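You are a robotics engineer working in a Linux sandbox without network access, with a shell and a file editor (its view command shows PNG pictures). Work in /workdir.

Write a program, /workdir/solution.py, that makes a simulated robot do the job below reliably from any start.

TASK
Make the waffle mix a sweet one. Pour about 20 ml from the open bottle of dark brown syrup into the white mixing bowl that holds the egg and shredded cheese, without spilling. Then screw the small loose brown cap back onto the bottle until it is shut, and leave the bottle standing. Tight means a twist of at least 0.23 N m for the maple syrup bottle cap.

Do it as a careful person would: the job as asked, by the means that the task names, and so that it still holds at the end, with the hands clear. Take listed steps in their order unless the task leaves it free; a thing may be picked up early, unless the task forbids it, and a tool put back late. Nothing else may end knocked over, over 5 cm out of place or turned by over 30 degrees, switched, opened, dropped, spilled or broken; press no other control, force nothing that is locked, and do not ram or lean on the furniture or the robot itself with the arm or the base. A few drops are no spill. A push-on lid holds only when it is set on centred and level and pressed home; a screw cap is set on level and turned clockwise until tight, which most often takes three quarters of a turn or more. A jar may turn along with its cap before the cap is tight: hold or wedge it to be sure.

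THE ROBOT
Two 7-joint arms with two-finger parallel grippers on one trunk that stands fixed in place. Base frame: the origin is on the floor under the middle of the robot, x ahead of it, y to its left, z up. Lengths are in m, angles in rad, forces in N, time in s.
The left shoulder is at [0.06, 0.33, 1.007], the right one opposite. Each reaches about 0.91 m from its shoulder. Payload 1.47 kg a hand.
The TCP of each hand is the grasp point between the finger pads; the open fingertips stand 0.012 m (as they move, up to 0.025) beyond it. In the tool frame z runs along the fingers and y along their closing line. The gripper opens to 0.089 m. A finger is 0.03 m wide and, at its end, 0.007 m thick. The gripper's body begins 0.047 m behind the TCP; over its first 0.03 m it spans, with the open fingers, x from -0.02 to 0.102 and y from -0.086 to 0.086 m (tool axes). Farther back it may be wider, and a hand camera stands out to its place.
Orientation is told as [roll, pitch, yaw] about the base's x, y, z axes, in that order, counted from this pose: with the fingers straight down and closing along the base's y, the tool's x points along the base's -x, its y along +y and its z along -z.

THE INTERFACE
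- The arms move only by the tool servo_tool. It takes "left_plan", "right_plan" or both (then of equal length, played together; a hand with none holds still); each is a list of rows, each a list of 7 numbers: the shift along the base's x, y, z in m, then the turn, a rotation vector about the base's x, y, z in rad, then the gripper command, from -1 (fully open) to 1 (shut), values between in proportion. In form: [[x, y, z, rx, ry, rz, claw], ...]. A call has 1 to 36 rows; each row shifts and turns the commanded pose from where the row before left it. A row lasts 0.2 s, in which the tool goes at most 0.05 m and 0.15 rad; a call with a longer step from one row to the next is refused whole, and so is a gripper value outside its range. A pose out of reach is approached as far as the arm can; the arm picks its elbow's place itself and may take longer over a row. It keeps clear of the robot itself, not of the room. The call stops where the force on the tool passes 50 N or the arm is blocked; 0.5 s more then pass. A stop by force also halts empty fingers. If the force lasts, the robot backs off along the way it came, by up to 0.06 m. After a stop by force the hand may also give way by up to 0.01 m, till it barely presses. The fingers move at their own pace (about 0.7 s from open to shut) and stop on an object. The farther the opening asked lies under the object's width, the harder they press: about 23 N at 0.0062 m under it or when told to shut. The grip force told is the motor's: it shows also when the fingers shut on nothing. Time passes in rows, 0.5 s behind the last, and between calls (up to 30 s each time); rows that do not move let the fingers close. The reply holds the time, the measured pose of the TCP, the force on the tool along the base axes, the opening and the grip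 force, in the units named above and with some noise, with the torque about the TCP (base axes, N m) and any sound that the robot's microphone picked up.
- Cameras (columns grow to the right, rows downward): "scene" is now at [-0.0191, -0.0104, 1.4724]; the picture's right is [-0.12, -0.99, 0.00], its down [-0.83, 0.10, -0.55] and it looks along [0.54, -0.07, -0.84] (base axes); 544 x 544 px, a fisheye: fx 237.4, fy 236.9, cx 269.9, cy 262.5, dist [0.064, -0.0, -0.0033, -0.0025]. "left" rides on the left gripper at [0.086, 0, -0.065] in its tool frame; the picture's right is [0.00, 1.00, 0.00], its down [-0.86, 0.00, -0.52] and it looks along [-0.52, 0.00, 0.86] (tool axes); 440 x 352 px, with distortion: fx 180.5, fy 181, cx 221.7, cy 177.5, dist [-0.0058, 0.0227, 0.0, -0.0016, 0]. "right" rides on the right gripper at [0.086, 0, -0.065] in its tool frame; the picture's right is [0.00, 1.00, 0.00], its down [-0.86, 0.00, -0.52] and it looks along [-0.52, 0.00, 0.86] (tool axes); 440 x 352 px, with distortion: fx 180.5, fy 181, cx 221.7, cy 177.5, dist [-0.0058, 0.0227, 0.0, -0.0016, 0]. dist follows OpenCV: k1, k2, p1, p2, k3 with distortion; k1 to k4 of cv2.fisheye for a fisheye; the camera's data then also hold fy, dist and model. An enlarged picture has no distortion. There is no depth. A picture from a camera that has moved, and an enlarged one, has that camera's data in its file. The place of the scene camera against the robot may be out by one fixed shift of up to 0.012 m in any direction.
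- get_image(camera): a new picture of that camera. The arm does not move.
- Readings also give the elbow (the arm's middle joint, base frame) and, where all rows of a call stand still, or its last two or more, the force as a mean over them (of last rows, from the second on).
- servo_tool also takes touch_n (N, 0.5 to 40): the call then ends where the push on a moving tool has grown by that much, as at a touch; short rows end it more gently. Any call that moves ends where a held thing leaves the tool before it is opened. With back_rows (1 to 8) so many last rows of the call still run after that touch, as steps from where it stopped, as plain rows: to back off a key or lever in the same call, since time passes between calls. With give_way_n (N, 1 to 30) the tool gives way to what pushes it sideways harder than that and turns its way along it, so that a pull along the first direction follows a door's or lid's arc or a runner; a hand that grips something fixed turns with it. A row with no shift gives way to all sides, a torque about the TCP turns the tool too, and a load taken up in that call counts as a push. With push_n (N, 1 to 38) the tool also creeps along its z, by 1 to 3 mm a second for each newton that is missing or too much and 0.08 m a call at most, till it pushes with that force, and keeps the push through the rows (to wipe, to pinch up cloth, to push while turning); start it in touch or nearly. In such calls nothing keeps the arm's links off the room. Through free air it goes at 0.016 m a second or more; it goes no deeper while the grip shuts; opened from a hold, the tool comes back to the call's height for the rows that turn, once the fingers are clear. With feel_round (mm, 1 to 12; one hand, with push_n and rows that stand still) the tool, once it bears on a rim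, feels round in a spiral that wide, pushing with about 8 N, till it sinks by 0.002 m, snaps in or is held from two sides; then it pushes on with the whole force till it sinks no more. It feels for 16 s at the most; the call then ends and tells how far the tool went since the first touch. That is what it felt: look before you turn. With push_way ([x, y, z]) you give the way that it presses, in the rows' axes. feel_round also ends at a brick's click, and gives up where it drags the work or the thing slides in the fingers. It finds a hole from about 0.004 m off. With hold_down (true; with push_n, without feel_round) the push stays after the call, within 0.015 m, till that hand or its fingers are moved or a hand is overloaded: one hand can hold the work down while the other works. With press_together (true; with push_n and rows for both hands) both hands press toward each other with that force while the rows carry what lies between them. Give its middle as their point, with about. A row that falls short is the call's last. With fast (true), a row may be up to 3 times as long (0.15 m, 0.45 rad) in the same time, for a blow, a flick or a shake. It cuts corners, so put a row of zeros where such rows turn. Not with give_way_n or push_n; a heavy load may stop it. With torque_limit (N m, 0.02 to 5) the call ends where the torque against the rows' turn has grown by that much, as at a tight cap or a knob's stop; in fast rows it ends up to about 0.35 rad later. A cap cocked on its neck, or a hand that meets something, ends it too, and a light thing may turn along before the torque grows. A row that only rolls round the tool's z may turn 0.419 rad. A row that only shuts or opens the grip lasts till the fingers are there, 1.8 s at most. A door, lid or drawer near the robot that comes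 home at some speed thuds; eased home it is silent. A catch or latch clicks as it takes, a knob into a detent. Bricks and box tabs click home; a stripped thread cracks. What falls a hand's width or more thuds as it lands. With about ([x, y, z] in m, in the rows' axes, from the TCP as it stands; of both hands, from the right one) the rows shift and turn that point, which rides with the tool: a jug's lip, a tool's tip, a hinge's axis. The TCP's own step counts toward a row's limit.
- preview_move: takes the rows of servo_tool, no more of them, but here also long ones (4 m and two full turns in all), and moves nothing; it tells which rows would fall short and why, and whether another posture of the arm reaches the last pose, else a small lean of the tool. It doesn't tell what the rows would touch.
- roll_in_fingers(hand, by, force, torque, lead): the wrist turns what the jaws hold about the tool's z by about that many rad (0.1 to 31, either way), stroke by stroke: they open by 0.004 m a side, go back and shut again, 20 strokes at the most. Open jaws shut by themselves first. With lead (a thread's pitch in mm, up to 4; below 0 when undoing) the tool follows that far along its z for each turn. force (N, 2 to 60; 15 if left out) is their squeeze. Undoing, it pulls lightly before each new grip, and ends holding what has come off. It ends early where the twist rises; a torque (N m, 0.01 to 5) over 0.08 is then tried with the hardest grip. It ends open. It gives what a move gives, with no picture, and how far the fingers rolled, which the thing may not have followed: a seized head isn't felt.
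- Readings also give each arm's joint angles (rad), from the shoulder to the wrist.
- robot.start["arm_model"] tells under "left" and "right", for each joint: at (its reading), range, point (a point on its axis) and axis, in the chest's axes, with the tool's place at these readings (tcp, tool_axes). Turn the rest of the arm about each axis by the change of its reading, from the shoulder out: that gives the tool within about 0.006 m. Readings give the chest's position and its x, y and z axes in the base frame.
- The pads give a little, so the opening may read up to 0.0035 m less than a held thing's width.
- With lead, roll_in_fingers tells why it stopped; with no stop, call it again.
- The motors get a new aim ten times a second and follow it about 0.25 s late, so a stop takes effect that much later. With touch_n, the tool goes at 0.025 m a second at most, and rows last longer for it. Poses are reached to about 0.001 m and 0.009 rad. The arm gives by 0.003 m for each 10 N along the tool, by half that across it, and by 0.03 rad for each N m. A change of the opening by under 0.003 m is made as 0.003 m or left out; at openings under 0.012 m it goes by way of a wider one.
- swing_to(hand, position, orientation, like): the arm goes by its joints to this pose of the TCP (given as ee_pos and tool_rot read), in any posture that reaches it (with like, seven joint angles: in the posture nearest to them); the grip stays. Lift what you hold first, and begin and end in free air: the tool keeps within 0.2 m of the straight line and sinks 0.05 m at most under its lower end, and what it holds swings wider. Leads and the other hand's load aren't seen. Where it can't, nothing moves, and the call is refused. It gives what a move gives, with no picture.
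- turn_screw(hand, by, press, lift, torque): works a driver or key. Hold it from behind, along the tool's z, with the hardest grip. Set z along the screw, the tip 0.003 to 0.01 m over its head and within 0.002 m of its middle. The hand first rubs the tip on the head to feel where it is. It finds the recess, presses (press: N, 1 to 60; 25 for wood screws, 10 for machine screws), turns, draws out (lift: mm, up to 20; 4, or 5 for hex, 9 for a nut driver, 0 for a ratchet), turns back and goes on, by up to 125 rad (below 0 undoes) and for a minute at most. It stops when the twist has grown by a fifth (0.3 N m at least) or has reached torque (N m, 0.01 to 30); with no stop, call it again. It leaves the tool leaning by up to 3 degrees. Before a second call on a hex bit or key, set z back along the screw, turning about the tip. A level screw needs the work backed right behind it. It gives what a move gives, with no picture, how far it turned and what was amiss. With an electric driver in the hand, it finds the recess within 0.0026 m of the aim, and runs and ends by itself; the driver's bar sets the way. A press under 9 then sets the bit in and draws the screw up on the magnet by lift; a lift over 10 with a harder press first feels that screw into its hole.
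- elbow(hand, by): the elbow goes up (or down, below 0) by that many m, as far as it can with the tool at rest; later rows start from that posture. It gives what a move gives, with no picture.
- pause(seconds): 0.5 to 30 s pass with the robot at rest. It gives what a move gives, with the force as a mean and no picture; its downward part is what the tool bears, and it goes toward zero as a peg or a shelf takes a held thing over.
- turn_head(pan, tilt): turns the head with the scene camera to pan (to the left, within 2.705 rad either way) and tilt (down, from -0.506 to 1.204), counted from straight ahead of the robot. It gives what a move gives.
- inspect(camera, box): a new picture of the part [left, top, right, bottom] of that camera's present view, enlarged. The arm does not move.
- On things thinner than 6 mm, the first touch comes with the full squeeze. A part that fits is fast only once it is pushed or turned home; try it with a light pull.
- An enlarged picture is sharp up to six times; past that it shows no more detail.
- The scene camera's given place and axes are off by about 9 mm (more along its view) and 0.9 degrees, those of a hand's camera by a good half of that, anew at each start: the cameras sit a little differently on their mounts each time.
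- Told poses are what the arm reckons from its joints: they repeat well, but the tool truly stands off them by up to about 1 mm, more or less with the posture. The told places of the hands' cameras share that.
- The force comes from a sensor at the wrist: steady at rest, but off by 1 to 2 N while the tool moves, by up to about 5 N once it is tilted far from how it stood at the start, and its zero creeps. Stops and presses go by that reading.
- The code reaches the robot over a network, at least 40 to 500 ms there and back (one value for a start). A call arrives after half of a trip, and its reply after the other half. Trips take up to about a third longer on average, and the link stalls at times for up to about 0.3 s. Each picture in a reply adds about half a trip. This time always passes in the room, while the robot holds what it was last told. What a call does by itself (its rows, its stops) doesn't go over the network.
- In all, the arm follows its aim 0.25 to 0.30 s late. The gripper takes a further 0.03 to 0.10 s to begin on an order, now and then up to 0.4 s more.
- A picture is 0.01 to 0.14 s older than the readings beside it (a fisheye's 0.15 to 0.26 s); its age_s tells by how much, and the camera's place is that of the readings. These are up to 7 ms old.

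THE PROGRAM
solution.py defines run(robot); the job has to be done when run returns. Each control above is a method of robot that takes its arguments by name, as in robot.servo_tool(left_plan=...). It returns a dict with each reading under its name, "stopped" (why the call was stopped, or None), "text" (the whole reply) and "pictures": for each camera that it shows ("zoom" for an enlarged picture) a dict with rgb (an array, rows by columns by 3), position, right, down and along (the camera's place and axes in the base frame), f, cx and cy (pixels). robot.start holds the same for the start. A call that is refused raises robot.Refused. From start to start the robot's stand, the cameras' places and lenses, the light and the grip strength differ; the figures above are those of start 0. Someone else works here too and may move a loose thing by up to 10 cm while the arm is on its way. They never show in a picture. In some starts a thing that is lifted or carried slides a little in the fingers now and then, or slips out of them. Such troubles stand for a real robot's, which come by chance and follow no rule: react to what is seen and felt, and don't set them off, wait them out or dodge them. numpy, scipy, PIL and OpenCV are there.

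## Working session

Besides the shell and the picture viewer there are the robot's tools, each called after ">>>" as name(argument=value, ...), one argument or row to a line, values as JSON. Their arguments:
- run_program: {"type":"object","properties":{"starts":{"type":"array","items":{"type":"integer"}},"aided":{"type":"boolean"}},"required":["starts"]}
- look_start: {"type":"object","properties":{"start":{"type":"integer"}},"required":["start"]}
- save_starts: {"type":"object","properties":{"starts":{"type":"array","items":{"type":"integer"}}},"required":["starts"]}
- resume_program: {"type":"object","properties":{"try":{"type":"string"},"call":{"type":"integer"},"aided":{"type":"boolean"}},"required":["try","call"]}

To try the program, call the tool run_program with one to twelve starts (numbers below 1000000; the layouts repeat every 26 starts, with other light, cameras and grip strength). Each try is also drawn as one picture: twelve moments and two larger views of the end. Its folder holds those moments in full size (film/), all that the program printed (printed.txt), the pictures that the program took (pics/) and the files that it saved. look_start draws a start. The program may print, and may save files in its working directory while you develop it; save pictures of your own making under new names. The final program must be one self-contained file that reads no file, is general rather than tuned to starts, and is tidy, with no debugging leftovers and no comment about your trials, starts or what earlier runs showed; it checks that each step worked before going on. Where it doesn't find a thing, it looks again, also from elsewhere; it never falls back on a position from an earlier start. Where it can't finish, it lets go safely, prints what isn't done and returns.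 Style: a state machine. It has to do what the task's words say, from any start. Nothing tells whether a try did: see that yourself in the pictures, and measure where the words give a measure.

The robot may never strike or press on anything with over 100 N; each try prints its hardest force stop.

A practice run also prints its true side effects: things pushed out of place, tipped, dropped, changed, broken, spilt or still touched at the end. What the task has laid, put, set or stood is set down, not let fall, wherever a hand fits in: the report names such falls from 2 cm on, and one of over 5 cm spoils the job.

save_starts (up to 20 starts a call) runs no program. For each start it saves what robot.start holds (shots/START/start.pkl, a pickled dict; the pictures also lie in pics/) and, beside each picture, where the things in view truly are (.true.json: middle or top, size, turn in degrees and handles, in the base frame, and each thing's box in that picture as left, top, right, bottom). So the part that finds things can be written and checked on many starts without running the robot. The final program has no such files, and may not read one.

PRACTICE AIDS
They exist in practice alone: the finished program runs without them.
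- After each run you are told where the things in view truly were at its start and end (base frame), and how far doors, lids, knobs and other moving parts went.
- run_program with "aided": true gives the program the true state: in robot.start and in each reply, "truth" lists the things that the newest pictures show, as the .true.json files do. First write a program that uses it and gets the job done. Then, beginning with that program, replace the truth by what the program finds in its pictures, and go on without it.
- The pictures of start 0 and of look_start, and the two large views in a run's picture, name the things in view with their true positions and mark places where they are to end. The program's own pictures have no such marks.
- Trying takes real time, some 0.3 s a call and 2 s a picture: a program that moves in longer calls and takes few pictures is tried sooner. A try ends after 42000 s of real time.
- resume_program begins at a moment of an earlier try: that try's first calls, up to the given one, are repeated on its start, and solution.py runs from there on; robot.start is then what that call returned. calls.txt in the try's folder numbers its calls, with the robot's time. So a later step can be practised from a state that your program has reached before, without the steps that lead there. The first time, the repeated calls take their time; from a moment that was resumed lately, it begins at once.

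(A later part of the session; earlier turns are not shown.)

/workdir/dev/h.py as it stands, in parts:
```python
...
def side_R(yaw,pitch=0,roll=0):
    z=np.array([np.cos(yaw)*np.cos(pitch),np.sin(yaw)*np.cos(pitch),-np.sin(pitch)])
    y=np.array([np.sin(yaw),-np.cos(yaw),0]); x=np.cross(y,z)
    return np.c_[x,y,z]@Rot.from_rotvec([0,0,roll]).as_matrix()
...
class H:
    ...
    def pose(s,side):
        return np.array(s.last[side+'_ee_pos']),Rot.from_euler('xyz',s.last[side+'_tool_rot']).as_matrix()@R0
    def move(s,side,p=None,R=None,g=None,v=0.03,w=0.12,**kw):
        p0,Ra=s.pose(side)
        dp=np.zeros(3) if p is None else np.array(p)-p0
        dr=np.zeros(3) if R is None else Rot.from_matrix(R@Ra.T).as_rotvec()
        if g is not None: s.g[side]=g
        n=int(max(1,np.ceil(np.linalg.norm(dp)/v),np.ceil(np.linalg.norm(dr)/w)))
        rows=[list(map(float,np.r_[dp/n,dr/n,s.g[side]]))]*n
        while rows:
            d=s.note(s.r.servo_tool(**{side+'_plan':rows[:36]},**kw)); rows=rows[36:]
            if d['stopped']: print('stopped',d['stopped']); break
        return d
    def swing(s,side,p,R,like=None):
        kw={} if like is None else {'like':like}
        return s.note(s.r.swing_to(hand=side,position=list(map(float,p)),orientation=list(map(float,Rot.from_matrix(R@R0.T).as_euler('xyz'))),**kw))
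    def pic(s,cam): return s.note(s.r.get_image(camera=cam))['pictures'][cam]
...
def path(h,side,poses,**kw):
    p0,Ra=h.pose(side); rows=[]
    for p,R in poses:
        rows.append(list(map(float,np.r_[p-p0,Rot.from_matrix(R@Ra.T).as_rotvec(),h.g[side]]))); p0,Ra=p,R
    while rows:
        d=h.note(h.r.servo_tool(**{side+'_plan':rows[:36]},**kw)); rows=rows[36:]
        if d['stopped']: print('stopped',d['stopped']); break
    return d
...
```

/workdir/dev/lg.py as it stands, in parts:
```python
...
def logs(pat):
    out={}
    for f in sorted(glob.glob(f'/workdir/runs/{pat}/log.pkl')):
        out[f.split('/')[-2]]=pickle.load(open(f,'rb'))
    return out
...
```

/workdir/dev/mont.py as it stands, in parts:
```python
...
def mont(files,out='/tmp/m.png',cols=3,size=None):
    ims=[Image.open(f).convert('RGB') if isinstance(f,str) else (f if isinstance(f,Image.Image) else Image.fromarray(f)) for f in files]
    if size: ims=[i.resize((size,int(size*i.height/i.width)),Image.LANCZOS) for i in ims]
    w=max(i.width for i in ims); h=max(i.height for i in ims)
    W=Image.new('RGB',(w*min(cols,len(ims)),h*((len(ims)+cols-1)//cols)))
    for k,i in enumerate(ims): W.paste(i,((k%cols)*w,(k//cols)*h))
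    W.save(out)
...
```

View /tmp/m.png

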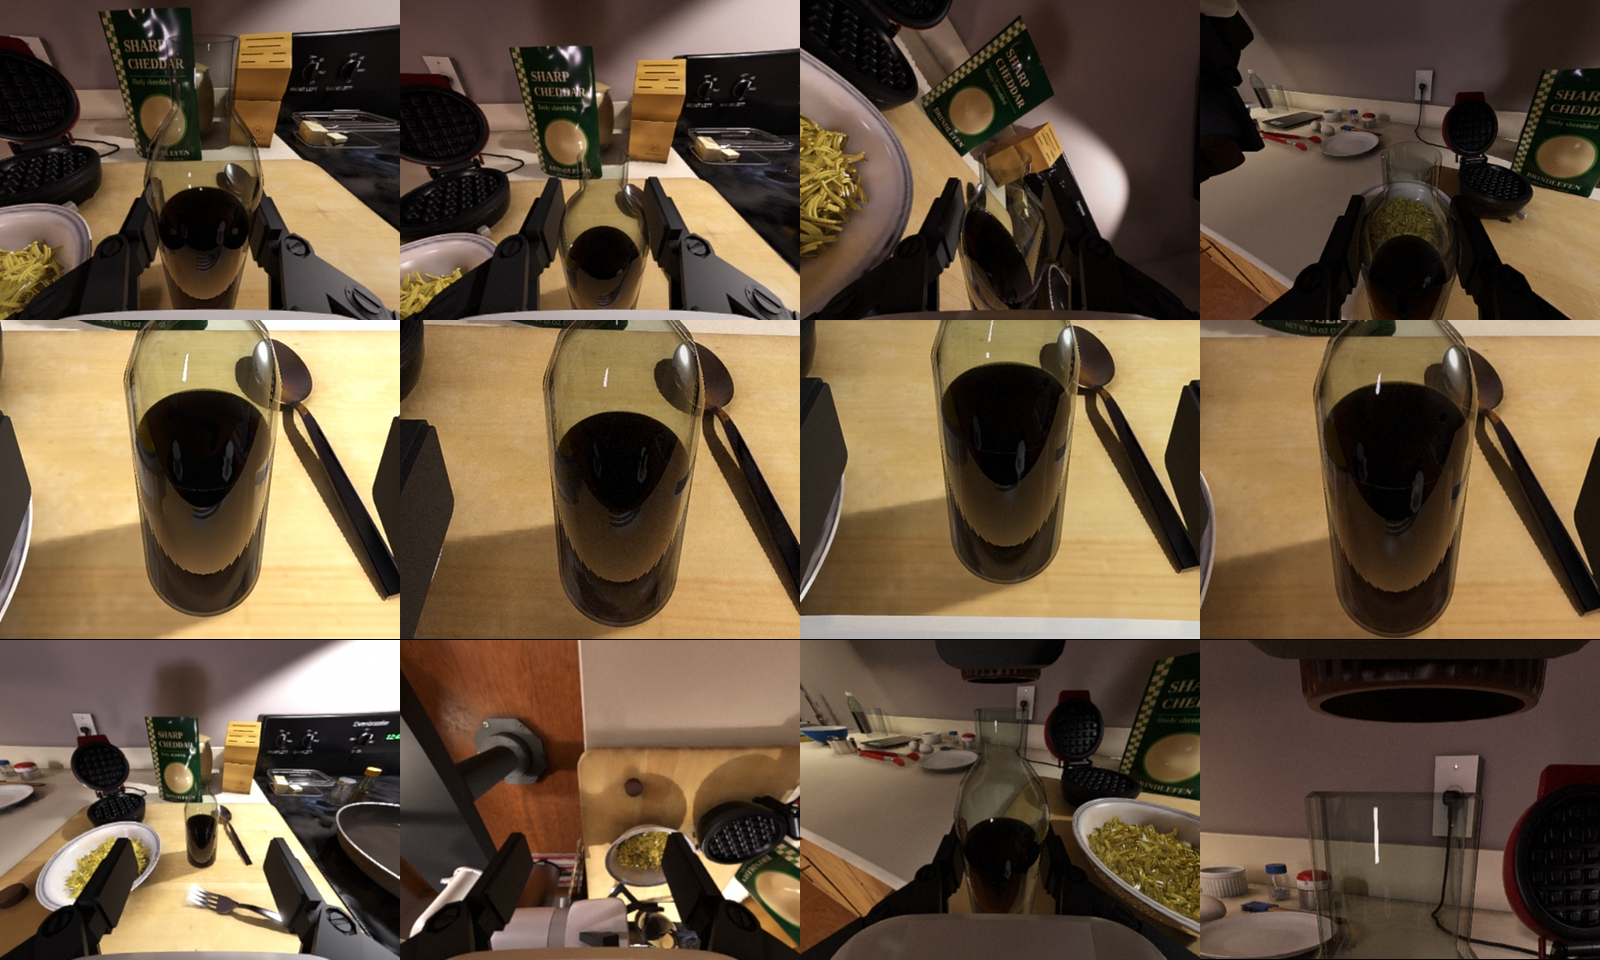

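```bash
cd /workdir; cp solution.py dev/collect1.py; cat > solution.py <<'E'
import sys; sys.path.insert(0,'/workdir/dev')
from h import *
BN,WN,CN='maple syrup bottle','white mixing bowl','maple syrup bottle cap'
def run(robot):
    h=H(robot)
    def T(n): return np.array(h.truth[n]['centre'])
    def st():
        h.pic('right'); t=h.truth[BN]; p,R=h.pose('right'); q=(np.array(t['centre'])-p)@R*1000
        return f"{(t['centre'][2]-1.0165)*1000:.0f}/{q[0]:.0f}"+(f"t{t['tilt']}" if t['tilt']>1 else ''), q[0]
    h.swing('right',[0.5,-0.3,1.17],side_R(-0.2,0),[0.3,-0.5,0,2.5,-2.5,0.7,2.6])
    h.pic('right'); B=T(BN); R=side_R(0); G=np.array([B[0],B[1],1.014])
    h.move('right',G-0.15*R[:,2]+[0,0,0.05],R)
    for cyc in range(5):
        h.pic('right'); B=T(BN); G=np.array([B[0],B[1],1.014])
        h.move('right',G-0.002*R[:,2],R,v=0.02,g=-1); h.move('right',g=1)
        out=[]
        for dp in [[0,0,0.01],[0,0,0.01],[0,0,0.015],[0,0,0.02],[0,0,0.035],[-0.06,-0.1,0],[0,-0.05,0.05],[0.06,0.15,-0.05]]:
            d=h.move('right',h.pose('right')[0]+dp,R,v=0.015); s,x=st(); out.append(s+f"({d['right_force'][2]})")
            if x<-20: break
        print(cyc,h.last['time_s'],' '.join(out),[l for l in d['text'].split('\n') if 'sound' in l])
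        h.move('right',h.pose('right')[0]-[0,0,0.12],R,v=0.005,touch_n=4)
        h.move('right',g=-1)
E
sed -i "s/if d\['stopped'\]: print('stopped',d\['stopped'\]); break/if d['stopped']:\n                if 'as was asked' not in d['stopped']: print(d['stopped'])\n                break/" dev/h.py; python3 - <<'E'
s=open('/workdir/dev/h.py').read()
s=s.replace("""        if d['stopped']:
                if 'as was asked' not in d['stopped']: print(d['stopped'])
                break
    return d
def brief""","""        if d['stopped']:
            print(d['stopped']); break
    return d
def brief""")
open('/workdir/dev/h.py','w').write(s)
E
cd dev; python3 -c "import h"
```

```text
(no output)
```

>>> run_program(
  starts=[2,6,7,9,10],
  aided=true,
)

```text
start 2: the program ran to its end; ended at 114 s after 98 calls; force stops 0; side effects: none; picture: runs/012_start2/film.png
truly, at the start (base frame, m): maple syrup bottle middle [0.75, -0.13, 1.016], turned -90.0 degrees; white mixing bowl middle [0.715, 0.019, 0.961], turned -90.0 degrees
truly, at the end (base frame, m): maple syrup bottle middle [0.762, -0.132, 1.016], turned -102.0 degrees; white mixing bowl middle [0.715, 0.019, 0.961], turned -90.0 degrees; wooden chopping board middle [0.771, -0.066, 0.924], turned -90.0 degrees; steel spoon middle [0.823, -0.199, 0.942], turned 12.0 degrees; steel fork middle [0.652, -0.203, 0.942], turned 74.0 degrees; waffle maker switch middle [0.822, 0.019, 0.952], slid to 0.0 (shut 0.0, open 0.012); mini waffle maker middle [0.87, 0.074, 0.964], turned -56.0 degrees; fourth counter drawer middle [0.808, -0.124, 0.758], slid to 0.0 (shut 0.0, open 0.38); shredded cheese bag middle [1.012, -0.056, 1.027]; maple syrup bottle cap middle [0.68, 0.15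, 0.942], turned -90.0 degrees; waffle maker lid middle [0.96, 0.135, 1.044], turned to 114.0 degrees (shut 0.0, open 114.0); slotted wooden block middle [1.131, -0.272, 1.027], turned -104.0 degrees; stoneware crock middle [1.158, -0.092, 0.994], turned -90.0 degrees; stoneware crock lid middle [1.158, -0.092, 1.095], turned -90.0 degrees; oil bottle cap middle [0.921, -0.548, 1.041], turned -90.0 degrees; small oil bottle middle [0.921, -0.548, 0.982], turned -90.0 degrees
truly, parts that move: fourth counter drawer slides from 0 (shut) to 380 (open) mm: 0 at the start, 0 to 0 on the way, 0 at the end; waffle maker lid turns from 0 (shut) to 114 (open) degrees: 114 at the start, 114 to 114 on the way, 114 at the end; waffle maker switch slides from 0 (shut) to 12 (open) mm: 0 at the start, 0 to 0 on the way, 0 at the end
0 27.3 10/3(-2.8) 20/3(-2.9) 36/3(-3.1) 54/1(-2.7) 89/1(-2.8) 89/1(-3.1) 139/1(-2.6) 88/0(-2.6) []
1 50.8 8/2(-3.1) 18/1(-2.8) 34/2(-3.4) 54/1(-2.8) 89/1(-2.7) 88/0(-2.6) 135/-2t2(-2.7) 86/-2t2(-2.7) []
2 63.1 8/2(-3.0) 0/-20(1.6) 0/-34(-0.1) []
3 83.2 10/2(-2.6) 18/2(-2.9) 34/2(-2.9) 54/2(-2.6) 91/2(-3.0) 87/-1(-2.7) 133/-5t2(-2.9) 81/-7t3(-2.3) []
4 107.5 12/4(-2.1) 22/4(-3.0) 36/4(-3.5) 56/4(-2.9) 91/3(-2.9) 91/3(-2.8) 141/3(-2.5) 90/2(-2.7) []

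start 6: the program ran to its end; ended at 134 s after 98 calls; force stops 0; side effects: none; picture: runs/012_start6/film.png
truly, at the start (base frame, m): maple syrup bottle middle [0.75, -0.08, 1.016], turned -90.0 degrees; white mixing bowl middle [0.715, 0.069, 0.961], turned -90.0 degrees
truly, at the end (base frame, m): maple syrup bottle middle [0.756, -0.081, 1.016], turned -76.0 degrees; white mixing bowl middle [0.715, 0.069, 0.961], turned -90.0 degrees; wooden chopping board middle [0.771, -0.016, 0.924], turned -90.0 degrees; steel spoon middle [0.823, -0.149, 0.942], turned 12.0 degrees; steel fork middle [0.652, -0.153, 0.942], turned 74.0 degrees; waffle maker switch middle [0.822, 0.069, 0.952], slid to 0.0 (shut 0.0, open 0.012); mini waffle maker middle [0.87, 0.124, 0.964], turned -56.0 degrees; fourth counter drawer middle [0.808, -0.074, 0.758], slid to 0.0 (shut 0.0, open 0.38); shredded cheese bag middle [1.012, -0.006, 1.027]; maple syrup bottle cap middle [0.68, 0.2, 0.942], turned -90.0 degrees; waffle maker lid middle [0.96, 0.185, 1.044], turned to 114.0 degrees (shut 0.0, open 114.0); slotted wooden block middle [1.131, -0.222, 1.027], turned -104.0 degrees; stoneware crock middle [1.158, -0.042, 0.994], turned -90.0 degrees; stoneware crock lid middle [1.158, -0.042, 1.095], turned -90.0 degrees
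truly, parts that move: fourth counter drawer slides from 0 (shut) to 380 (open) mm: 0 at the start, 0 to 0 on the way, 0 at the end; waffle maker lid turns from 0 (shut) to 114 (open) degrees: 114 at the start, 114 to 114 on the way, 114 at the end; waffle maker switch slides from 0 (shut) to 12 (open) mm: 0 at the start, 0 to 0 on the way, 0 at the end
0 32.0 0/-9(1.7) 8/-9(-2.1) 24/-9(-2.2) 44/-10(-2.2) 79/-10(-2.2) 78/-10(-2.2) 129/-10(-2.2) 78/-11(-2.0) []
1 58.4 10/3(-2.3) 20/3(-2.3) 34/2(-2.2) 56/3(-2.3) 90/3(-2.3) 90/3(-2.4) 137/0(-2.3) 86/-1(-2.2) []
2 87.0 10/2(-2.2) 18/0(-2.2) 34/1(-2.3) 52/-1(-2.3) 88/-1(-2.3) 89/-1(-2.4) 133/-4t2(-2.2) 82/-6t2(-2.4) []
3 102.2 10/3(-2.5) 0/-20(3.2) 12/-20(-2.3) []
4 127.1 10/3(-2.2) 20/2(-2.4) 34/3(-2.1) 54/3(-2.3) 90/2(-2.3) 89/2(-2.1) 139/2(-2.3) 89/2(-2.0) []

start 7: the program ran to its end; ended at 106 s after 100 calls; force stops 0; side effects: none; picture: runs/012_start7/film.png
truly, at the start (base frame, m): maple syrup bottle middle [0.7, -0.13, 1.016], turned -90.0 degrees; white mixing bowl middle [0.665, 0.019, 0.961], turned -90.0 degrees; steel fork middle [0.602, -0.203, 0.942], turned 74.0 degrees
truly, at the end (base frame, m): maple syrup bottle middle [0.705, -0.132, 1.016], turned -103.0 degrees; white mixing bowl middle [0.665, 0.019, 0.961], turned -90.0 degrees; wooden chopping board middle [0.721, -0.066, 0.924], turned -90.0 degrees; steel spoon middle [0.773, -0.199, 0.942], turned 12.0 degrees; steel fork middle [0.602, -0.203, 0.942], turned 74.0 degrees; waffle maker switch middle [0.772, 0.019, 0.952], slid to 0.0 (shut 0.0, open 0.012); mini waffle maker middle [0.82, 0.074, 0.964], turned -56.0 degrees; fourth counter drawer middle [0.758, -0.124, 0.758], slid to 0.0 (shut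 0.0, open 0.38); shredded cheese bag middle [0.962, -0.056, 1.027]; maple syrup bottle cap middle [0.63, 0.15, 0.942], turned -90.0 degrees; waffle maker lid middle [0.91, 0.135, 1.044], turned to 114.0 degrees (shut 0.0, open 114.0); slotted wooden block middle [1.081, -0.272, 1.027], turned -104.0 degrees; stoneware crock middle [1.108, -0.092, 0.994], turned -90.0 degrees; stoneware crock lid middle [1.108, -0.092, 1.095], turned -90.0 degrees; oil bottle cap middle [0.871, -0.548, 1.041], turned -90.0 degrees
truly, parts that move: fourth counter drawer slides from 0 (shut) to 380 (open) mm: 0 at the start, 0 to 0 on the way, 0 at the end; waffle maker lid turns from 0 (shut) to 114 (open) degrees: 114 at the start, 114 to 114 on the way, 114 at the end; waffle maker switch slides from 0 (shut) to 12 (open) mm: 0 at the start, 0 to 0 on the way, 0 at the end
0 26.3 10/1(-2.8) 20/1(-2.8) 34/1(-2.6) 54/1(-2.6) 90/1(-2.5) 91/1(-2.6) 139/1(-2.5) 89/1(-2.6) []
1 39.8 10/3(-2.8) 20/3(-2.5) 36/4(-2.9) 0/-54(2.6) []
2 58.6 0/-9(2.1) -0/-19(0.3) 14/-19(-2.5) 34/-18(-2.8) 70/-18(-2.8) 68/-19(-2.8) 119/-18(-2.5) 68/-19(-2.9) []
3 79.0 10/3(-2.5) 20/2(-2.8) 36/3(-2.7) 54/2(-2.8) 91/3(-2.7) 90/2(-2.6) 141/3(-2.5) 90/2(-2.5) []
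4 100.2 10/3(-3.0) 20/3(-2.5) 34/3(-2.6) 54/2(-3.0) 90/2(-2.9) 87/-1(-2.8) 135/-2(-3.0) 82/-5t2(-2.7) []

start 9: the program ran to its end; ended at 133 s after 108 calls; force stops 0; side effects: none; picture: runs/012_start9/film.png
truly, at the start (base frame, m): maple syrup bottle middle [0.75, -0.08, 1.016], turned -90.0 degrees; white mixing bowl middle [0.715, 0.069, 0.961], turned -90.0 degrees; maple syrup bottle cap middle [0.68, 0.2, 0.942], turned -90.0 degrees
truly, at the end (base frame, m): maple syrup bottle middle [0.757, -0.074, 1.016], turned -77.0 degrees; white mixing bowl middle [0.715, 0.069, 0.961], turned -90.0 degrees; wooden chopping board middle [0.771, -0.016, 0.924], turned -90.0 degrees; steel spoon middle [0.823, -0.149, 0.942], turned 12.0 degrees; steel fork middle [0.652, -0.153, 0.942], turned 74.0 degrees; waffle maker switch middle [0.822, 0.069, 0.952], slid to 0.0 (shut 0.0, open 0.012); mini waffle maker middle [0.87, 0.124, 0.964], turned -56.0 degrees; fourth counter drawer middle [0.808, -0.074, 0.758], slid to 0.0 (shut 0.0, open 0.38); shredded cheese bag middle [1.012, -0.006, 1.027]; maple syrup bottle cap middle [0.68, 0.2, 0.942], turned -90.0 degrees; waffle maker lid middle [0.96, 0.185, 1.044], turned to 114.0 degrees (shut 0.0, open 114.0); slotted wooden block middle [1.131, -0.222, 1.027], turned -104.0 degrees; stoneware crock middle [1.158, -0.042, 0.994], turned -90.0 degrees; stoneware crock lid middle [1.158, -0.042, 1.095], turned -90.0 degrees
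truly, parts that move: fourth counter drawer slides from 0 (shut) to 380 (open) mm: 0 at the start, 0 to 0 on the way, 0 at the end; waffle maker lid turns from 0 (shut) to 114 (open) degrees: 114 at the start, 114 to 114 on the way, 114 at the end; waffle maker switch slides from 0 (shut) to 12 (open) mm: 0 at the start, 0 to 0 on the way, 0 at the end
0 28.1 8/4(-3.3) 20/3(-3.1) 34/3(-3.3) 54/2(-3.2) 90/2(-3.3) 90/3(-3.6) 139/2(-3.1) 90/3(-2.7) []
1 52.3 10/3(-3.3) 20/3(-3.6) 34/2(-3.3) 56/3(-3.6) 90/2(-3.3) 87/-1(-3.1) 135/-2(-3.5) 86/-2(-3.3) []
2 78.2 10/3(-3.3) 20/2(-3.1) 36/3(-3.9) 54/2(-3.3) 90/2(-3.1) 90/2(-3.5) 139/2(-3.2) 90/2(-3.3) []
3 102.7 10/3(-3.1) 20/2(-2.9) 34/2(-3.4) 54/3(-3.3) 89/2(-3.2) 89/2(-3.4) 133/-4t2(-3.3) 79/-8t3(-3.0) []
4 126.7 10/2(-3.3) 20/3(-3.0) 36/3(-3.5) 56/2(-3.5) 91/3(-3.3) 92/3(-3.0) 141/2(-3.2) 91/3(-3.1) []

start 10: the program ran to its end; ended at 103 s after 90 calls; force stops 0; side effects: none; picture: runs/012_start10/film.png
truly, at the start (base frame, m): maple syrup bottle middle [0.7, -0.13, 1.016], turned -90.0 degrees; white mixing bowl middle [0.665, 0.019, 0.961], turned -90.0 degrees; maple syrup bottle cap middle [0.63, 0.15, 0.942], turned -90.0 degrees
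truly, at the end (base frame, m): maple syrup bottle middle [0.71, -0.133, 1.016], turned -103.0 degrees; white mixing bowl middle [0.665, 0.019, 0.961], turned -90.0 degrees; wooden chopping board middle [0.721, -0.066, 0.924], turned -90.0 degrees; steel spoon middle [0.773, -0.199, 0.942], turned 12.0 degrees; steel fork middle [0.602, -0.203, 0.942], turned 74.0 degrees; waffle maker switch middle [0.772, 0.019, 0.952], slid to 0.0 (shut 0.0, open 0.012); mini waffle maker middle [0.82, 0.074, 0.964], turned -56.0 degrees; shredded cheese bag middle [0.962, -0.056, 1.027]; fourth counter drawer middle [0.758, -0.124, 0.758], slid to 0.0 (shut 0.0, open 0.38); maple syrup bottle cap middle [0.63, 0.15, 0.942], turned -90.0 degrees; waffle maker lid middle [0.91, 0.135, 1.044], turned to 114.0 degrees (shut 0.0, open 114.0); slotted wooden block middle [1.081, -0.272, 1.027], turned -104.0 degrees; stoneware crock lid middle [1.108, -0.092, 1.095], turned -90.0 degrees; stoneware crock middle [1.108, -0.092, 0.994], turned -90.0 degrees; oil bottle cap middle [0.871, -0.548, 1.041], turned -90.0 degrees
truly, parts that move: fourth counter drawer slides from 0 (shut) to 380 (open) mm: 0 at the start, 0 to 0 on the way, 0 at the end; waffle maker lid turns from 0 (shut) to 114 (open) degrees: 114 at the start, 114 to 114 on the way, 114 at the end; waffle maker switch slides from 0 (shut) to 12 (open) mm: 0 at the start, 0 to 0 on the way, 0 at the end
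0 25.0 10/3(-3.1) 20/2(-2.6) 36/3(-2.3) 54/2(-2.3) 89/1(-2.6) 89/1(-1.9) 137/-0(-2.4) 88/1(-2.3) []
1 48.7 10/3(-2.7) 20/3(-2.5) 34/3(-2.5) 56/3(-2.3) 90/2(-2.2) 90/2(-2.4) 141/2(-2.5) 90/2(-2.3) []
2 61.9 10/3(-2.3) 20/2(-2.7) 0/-34(1.4) []
3 83.6 10/3(-2.6) 20/3(-2.6) 36/2(-2.5) 56/2(-2.6) 87/-1(-2.6) 84/-4t2(-2.7) 135/-3t2(-2.4) 85/-2t2(-2.6) []
4 99.4 4/-4t2(-2.6) 0/-20(-0.2) 12/-19(-3.1) 32/-20(-2.3) []
```

```bash
cd /workdir/dev; cat > vis.py <<'E'
import cv2
import numpy as np
from scipy.ndimage import map_coordinates
from scipy.optimize import least_squares

UP = np.array([0.0, 0.0, 1.0])
BOTTLE_RADIUS = 0.028
BOTTLE_HEIGHT = 0.165
NECK_RADIUS = 0.012
SYRUP_RADIUS = 0.026
SYRUP_FLOOR = 0.002
BOWL_RADIUS = 0.082
BOWL_HEIGHT = 0.053
CAP_RADIUS = 0.0143
CAP_HEIGHT = 0.016


def unit(v):
    return v / np.linalg.norm(v, axis=-1, keepdims=True)


class View:
    """A picture with its camera model and a few colour features."""

    def __init__(self, picture):
        self.data = picture
        self.eye = np.asarray(picture["position"], float)
        self.axes = np.array([picture["right"], picture["down"], picture["along"]], float)
        self.height, self.width = picture["rgb"].shape[:2]
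        rgb = cv2.GaussianBlur(picture["rgb"].astype(np.float32), (0, 0), 0.8)
        red, green, blue = np.moveaxis(rgb + 6.0, 2, 0)
        self.light = np.log((red + green + blue) / 3)
        self.yellow = np.log((red + green) / (2 * blue))
        self.red = np.log(red / green)

    def project(self, points):
        x, y, z = np.moveaxis((points - self.eye) @ self.axes.T, -1, 0)
        k = self.data.get("dist")
        if self.data.get("model") == "fisheye":
            r = np.hypot(x, y) + 1e-9
            t = np.arctan2(r, z)
            scale = t * np.polyval([k[3], k[2], k[1], k[0], 1.0], t * t) / r
            a, b = x * scale, y * scale
        else:
            z = np.maximum(z, 1e-3)
            a, b = x / z, y / z
            if k is not None:
                r2 = np.minimum(a * a + b * b, 3.0)
                m = np.polyval([k[4], k[1], k[0], 1.0], r2)
                a, b = (a * m + 2 * k[2] * a * b + k[3] * (r2 + 2 * a * a),
                        b * m + 2 * k[3] * a * b + k[2] * (r2 + 2 * b * b))
        f = self.data["f"]
        return np.stack([f * a + self.data["cx"], self.data.get("fy", f) * b + self.data["cy"]], -1)

    @staticmethod
    def read(feature, pixels):
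        return map_coordinates(feature, [pixels[..., 1], pixels[..., 0]], order=1, cval=np.nan)

    def place(self, foot, shape):
        """Points of a shape (away from the eye, leftward, up) put upright on each foot."""
        foot = np.asarray(foot, float)[..., None, :]
        away = unit((foot - self.eye) * [1, 1, 0])
        return foot + shape[:, :1] * away + shape[:, 1:2] * np.cross(UP, away) + shape[:, 2:] * UP

    def at(self, feature, foot, shape):
        return self.read(feature, self.project(self.place(foot, shape)))


def arc(radius, height, first, last, count):
    """Points round an upright axis; 0 degrees is the side away from the eye."""
    a = np.radians(np.linspace(first, last, count))
    return np.c_[radius * np.cos(a), radius * np.sin(a), np.full(count, height)]


def sides(radius, low, high, count, angle=90.0):
    a = np.radians(angle)
    z = np.linspace(low, high, count)
    return np.vstack([np.c_[np.full(count, radius * np.cos(a)), np.full(count, s * radius * np.sin(a)), z]
                      for s in (1, -1)])


def grazing(view, foot, radius):
    """The angle round a cylinder at which its outline is seen."""
    reach = np.linalg.norm((foot - view.eye)[:2])
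    return 90.0 + np.degrees(np.arcsin(min(radius / reach, 0.9)))


def column(view, foot, radius, low, high, count=24, grow=0.0):
    """The outline of an upright cylinder seen from above: far top arc, sides, near bottom arc."""
    r = radius + grow
    edge = grazing(view, foot, radius)
    return np.vstack([arc(r, high + grow / 2, -80, 80, 2 * count),
                      sides(r, low + 0.1 * (high - low), high - 0.05 * (high - low), count, edge),
                      arc(r, low - grow / 2, 125, 235, count)])


def fit_outline(view, feature, outline, guess, reaches, least=0.12):
    """Moves outline(params, grow) onto edges at which the feature rises outward.

    Gives the parameters and, for each outline point, whether an edge lies on it."""
    params = np.array(guess, float)
    for reach in reaches:
        base = view.project(outline(params, 0.0))
        outward = view.project(outline(params, 0.001)) - base
        tangent = np.gradient(base, axis=0)
        normal = unit(np.c_[tangent[:, 1], -tangent[:, 0]] + 1e-9)
        normal *= np.sign(np.sum(normal * outward, 1))[:, None]
        per_mm = np.median(np.linalg.norm(outward, axis=1))
        steps = np.arange(-reach * per_mm - 2, reach * per_mm + 2.01, 0.5)
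        profile = view.read(feature, base[:, None] + steps[:, None] * normal[:, None])
        rise = np.nan_to_num(profile[:, 6:] - profile[:, :-6], nan=-1.0)
        best = np.clip(np.argmax(rise, 1), 1, rise.shape[1] - 2)
        a, b, c = (rise[np.arange(len(best)), best + k] for k in (-1, 0, 1))
        offset = steps[best + 3] + 0.25 * np.clip((a - c) / np.minimum(a - 2 * b + c, -1e-6), -1, 1)
        found = base + offset[:, None] * normal
        weight = (b > least) * np.sqrt(np.clip(b / (3 * least), 0, 1))

        def misses(p):
            return np.sum((view.project(outline(p, 0.0)) - found) * normal, 1)

        params = least_squares(lambda p: weight * misses(p), params, loss="cauchy",
                               f_scale=max(0.6, 0.15 * reach * per_mm), x_scale=0.001, max_nfev=20).x
    return params, (weight > 0) & (np.abs(misses(params)) < max(1.2, 0.4 * per_mm))


def grid(centre, span, step):
    ticks = np.arange(-span, span + step / 2, step)
    x, y = np.meshgrid(ticks, ticks)
    return np.asarray(centre, float) + np.c_[x.ravel(), y.ravel(), np.zeros(x.size)]
E
cat > t3.py <<'E'
from vis import *; from lg import *; from mont import *
np.set_printoptions(precision=2,suppress=True,linewidth=160)
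def search_bottle(view,centre,span,step):
    feet=grid(centre,span,step); best=(-9,None,None)
    for h in np.arange(0.05,0.116,2*step):
        i=view.at(view.light,feet,column(view,centre,SYRUP_RADIUS,SYRUP_FLOOR,h,6,-1.3*step))
        o=view.at(view.light,feet,column(view,centre,SYRUP_RADIUS,SYRUP_FLOOR,h,6,1.3*step+0.001))
        s=np.nan_to_num(np.clip(o-i,-0.5,1.2)).mean(1)
        k=s.argmax()
        if s[k]>best[0]: best=(s[k],feet[k],h)
    return best
if __name__=='__main__':
  L=logs('011*'); ims=[]; profs=[]
  for k,log in L.items():
    for tag in ('right_near_zoom','right_near2_zoom'):
        e=get(log,tag); v=View(e['pic']); B=np.array(e['truth']['maple syrup bottle']['centre']); B[2]=0.934
        s,foot,h=search_bottle(v,B,0.03,0.003)
        out=lambda p,g: v.place(p[:3],column(v,p[:3],SYRUP_RADIUS,SYRUP_FLOOR,p[3],24,g))
        p,ok=fit_outline(v,v.light,out,np.r_[foot,h],[4,2,1.2,1.2])
        out2=lambda p,g: out(np.r_[p[:2],0.934,p[2]],g)
        p2,ok2=fit_outline(v,v.light,out2,np.r_[foot[:2],h],[4,2,1.2,1.2])
        print(k,round(s,2),(p[:3]-B)*1000,round(p[3]*1000,2),[round(x.mean(),2) for x in (ok[:48],ok[48:96],ok[96:])],'|',(p2[:2]-B[:2])*1000,round(p2[2]*1000,2),round(ok2.mean(),2))
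        if tag=='right_near_zoom' and len(ims)<2:
            im=cv2.resize(e['pic']['rgb'],None,fx=2,fy=2,interpolation=cv2.INTER_CUBIC)
            for u,o in zip(v.project(out(p,0)),ok): cv2.circle(im,(int(u[0]*2+0.5+0.5),int(u[1]*2+1)),1,(0,255,0) if o else (255,0,0),-1)
            ims.append(im[:,200:700])
        gs=np.arange(-0.003,0.0041,0.00025)
        pr=np.array([v.read(v.light,v.project(out(p,g))) for g in gs])
        profs.append([np.nanmedian(pr[:,a:b],1) for a,b in ((0,48),(48,72),(72,96),(96,120))])
  print(gs*1000); print(np.mean(profs,0))
  mont(ims,cols=2)
E
python3 t3.py
```

```text
011_start1 1.11 [-7.58 -0.48 15.92] 75.33 [np.float64(0.81), np.float64(0.9), np.float64(1.0)] | [-0.35 -0.35] 85.36 0.58
011_start1 1.13 [-6.87 -0.62 15.72] 75.4 [np.float64(0.81), np.float64(0.85), np.float64(1.0)] | [ 0.31 -0.48] 85.31 0.6
011_start2 1.11 [-8.8  -2.06 24.17] 75.15 [np.float64(0.79), np.float64(0.69), np.float64(0.92)] | [ 2.14 -2.08] 90.85 0.53
011_start2 1.12 [-8.89 -1.96 25.33] 74.58 [np.float64(0.81), np.float64(0.85), np.float64(0.92)] | [ 2.3  -2.01] 91.12 0.53
011_start3 1.12 [-11.27  -7.34  15.93] 65.88 [np.float64(0.71), np.float64(1.0), np.float64(0.96)] | [-4.54 -7.43] 75.5 0.59
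011_start3 1.1 [-10.55  -6.91  15.6 ] 66.03 [np.float64(0.75), np.float64(0.98), np.float64(0.96)] | [-3.87 -7.04] 75.41 0.6
011_start4 1.13 [14.89 -1.94 -4.39] 91.62 [np.float64(0.77), np.float64(0.5), np.float64(0.79)] | [12.69 -1.99] 88.72 0.62
011_start4 1.13 [15.34 -1.9  -4.83] 91.89 [np.float64(0.81), np.float64(0.56), np.float64(0.79)] | [12.94 -1.89] 88.69 0.61
011_start5 1.13 [-16.24   2.68  17.03] 85.08 [np.float64(0.71), np.float64(0.83), np.float64(0.92)] | [-9.07  2.51] 96.45 0.55
011_start5 1.12 [-15.76   2.99  17.22] 85.09 [np.float64(0.75), np.float64(0.83), np.float64(0.83)] | [-8.64  2.99] 96.7 0.53
011_start6 1.09 [-4.47  3.06 13.3 ] 71.2 [np.float64(0.81), np.float64(1.0), np.float64(1.0)] | [1.67 3.61] 79.32 0.55
011_start6 1.08 [-4.91  3.1  13.47] 71.16 [np.float64(0.79), np.float64(1.0), np.float64(1.0)] | [1.28 3.56] 79.35 0.57
011_start7 1.01 [-16.24  -3.44  13.49] 71.45 [np.float64(0.6), np.float64(0.79), np.float64(0.42)] | [-10.4   -4.48] 79.6 0.72
011_start7 1.05 [-16.13  -3.12  14.11] 70.89 [np.float64(0.69), np.float64(0.77), np.float64(0.42)] | [-10.24  -4.15] 79.62 0.65
011_start8 1.12 [-4.87 -1.13 16.06] 81.45 [np.float64(0.77), np.float64(1.0), np.float64(1.0)] | [ 2.54 -0.89] 91.82 0.61
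011_start8 1.13 [-4.8  -0.57 16.05] 81.55 [np.float64(0.79), np.float64(1.0), np.float64(1.0)] | [ 2.75 -0.44] 91.79 0.62
[-3.   -2.75 -2.5  -2.25 -2.   -1.75 -1.5  -1.25 -1.   -0.75 -0.5  -0.25  0.    0.25  0.5   0.75  1.    1.25  1.5   1.75  2.    2.25  2.5   2.75  3.    3.25
  3.5   3.75  4.  ]
[[2.71 2.74 2.77 2.81 2.84 2.88 2.9  2.94 2.97 3.03 3.18 3.49 3.9  4.23 4.49 4.68 4.78 4.81 4.81 4.81 4.81 4.81 4.81 4.81 4.81 4.81 4.81 4.81 4.81]
 [4.08 4.1  4.13 4.15 4.16 4.22 4.31 4.39 4.41 4.39 4.38 4.47 4.66 4.83 4.91 4.95 4.96 4.96 4.96 4.97 4.99 5.01 5.02 5.02 5.03 5.03 5.03 5.03 5.03]
 [4.32 4.35 4.38 4.42 4.44 4.47 4.47 4.48 4.49 4.5  4.54 4.64 4.79 4.94 5.01 5.04 5.03 5.03 5.05 5.08 5.1  5.12 5.14 5.15 5.16 5.16 5.16 5.16 5.16]
 [3.6  3.6  3.61 3.62 3.63 3.67 3.8  3.97 4.05 4.05 4.04 4.15 4.35 4.55 4.65 4.69 4.73 4.77 4.81 4.85 4.89 4.91 4.94 4.96 4.97 4.96 4.96 4.97 4.95]]
```

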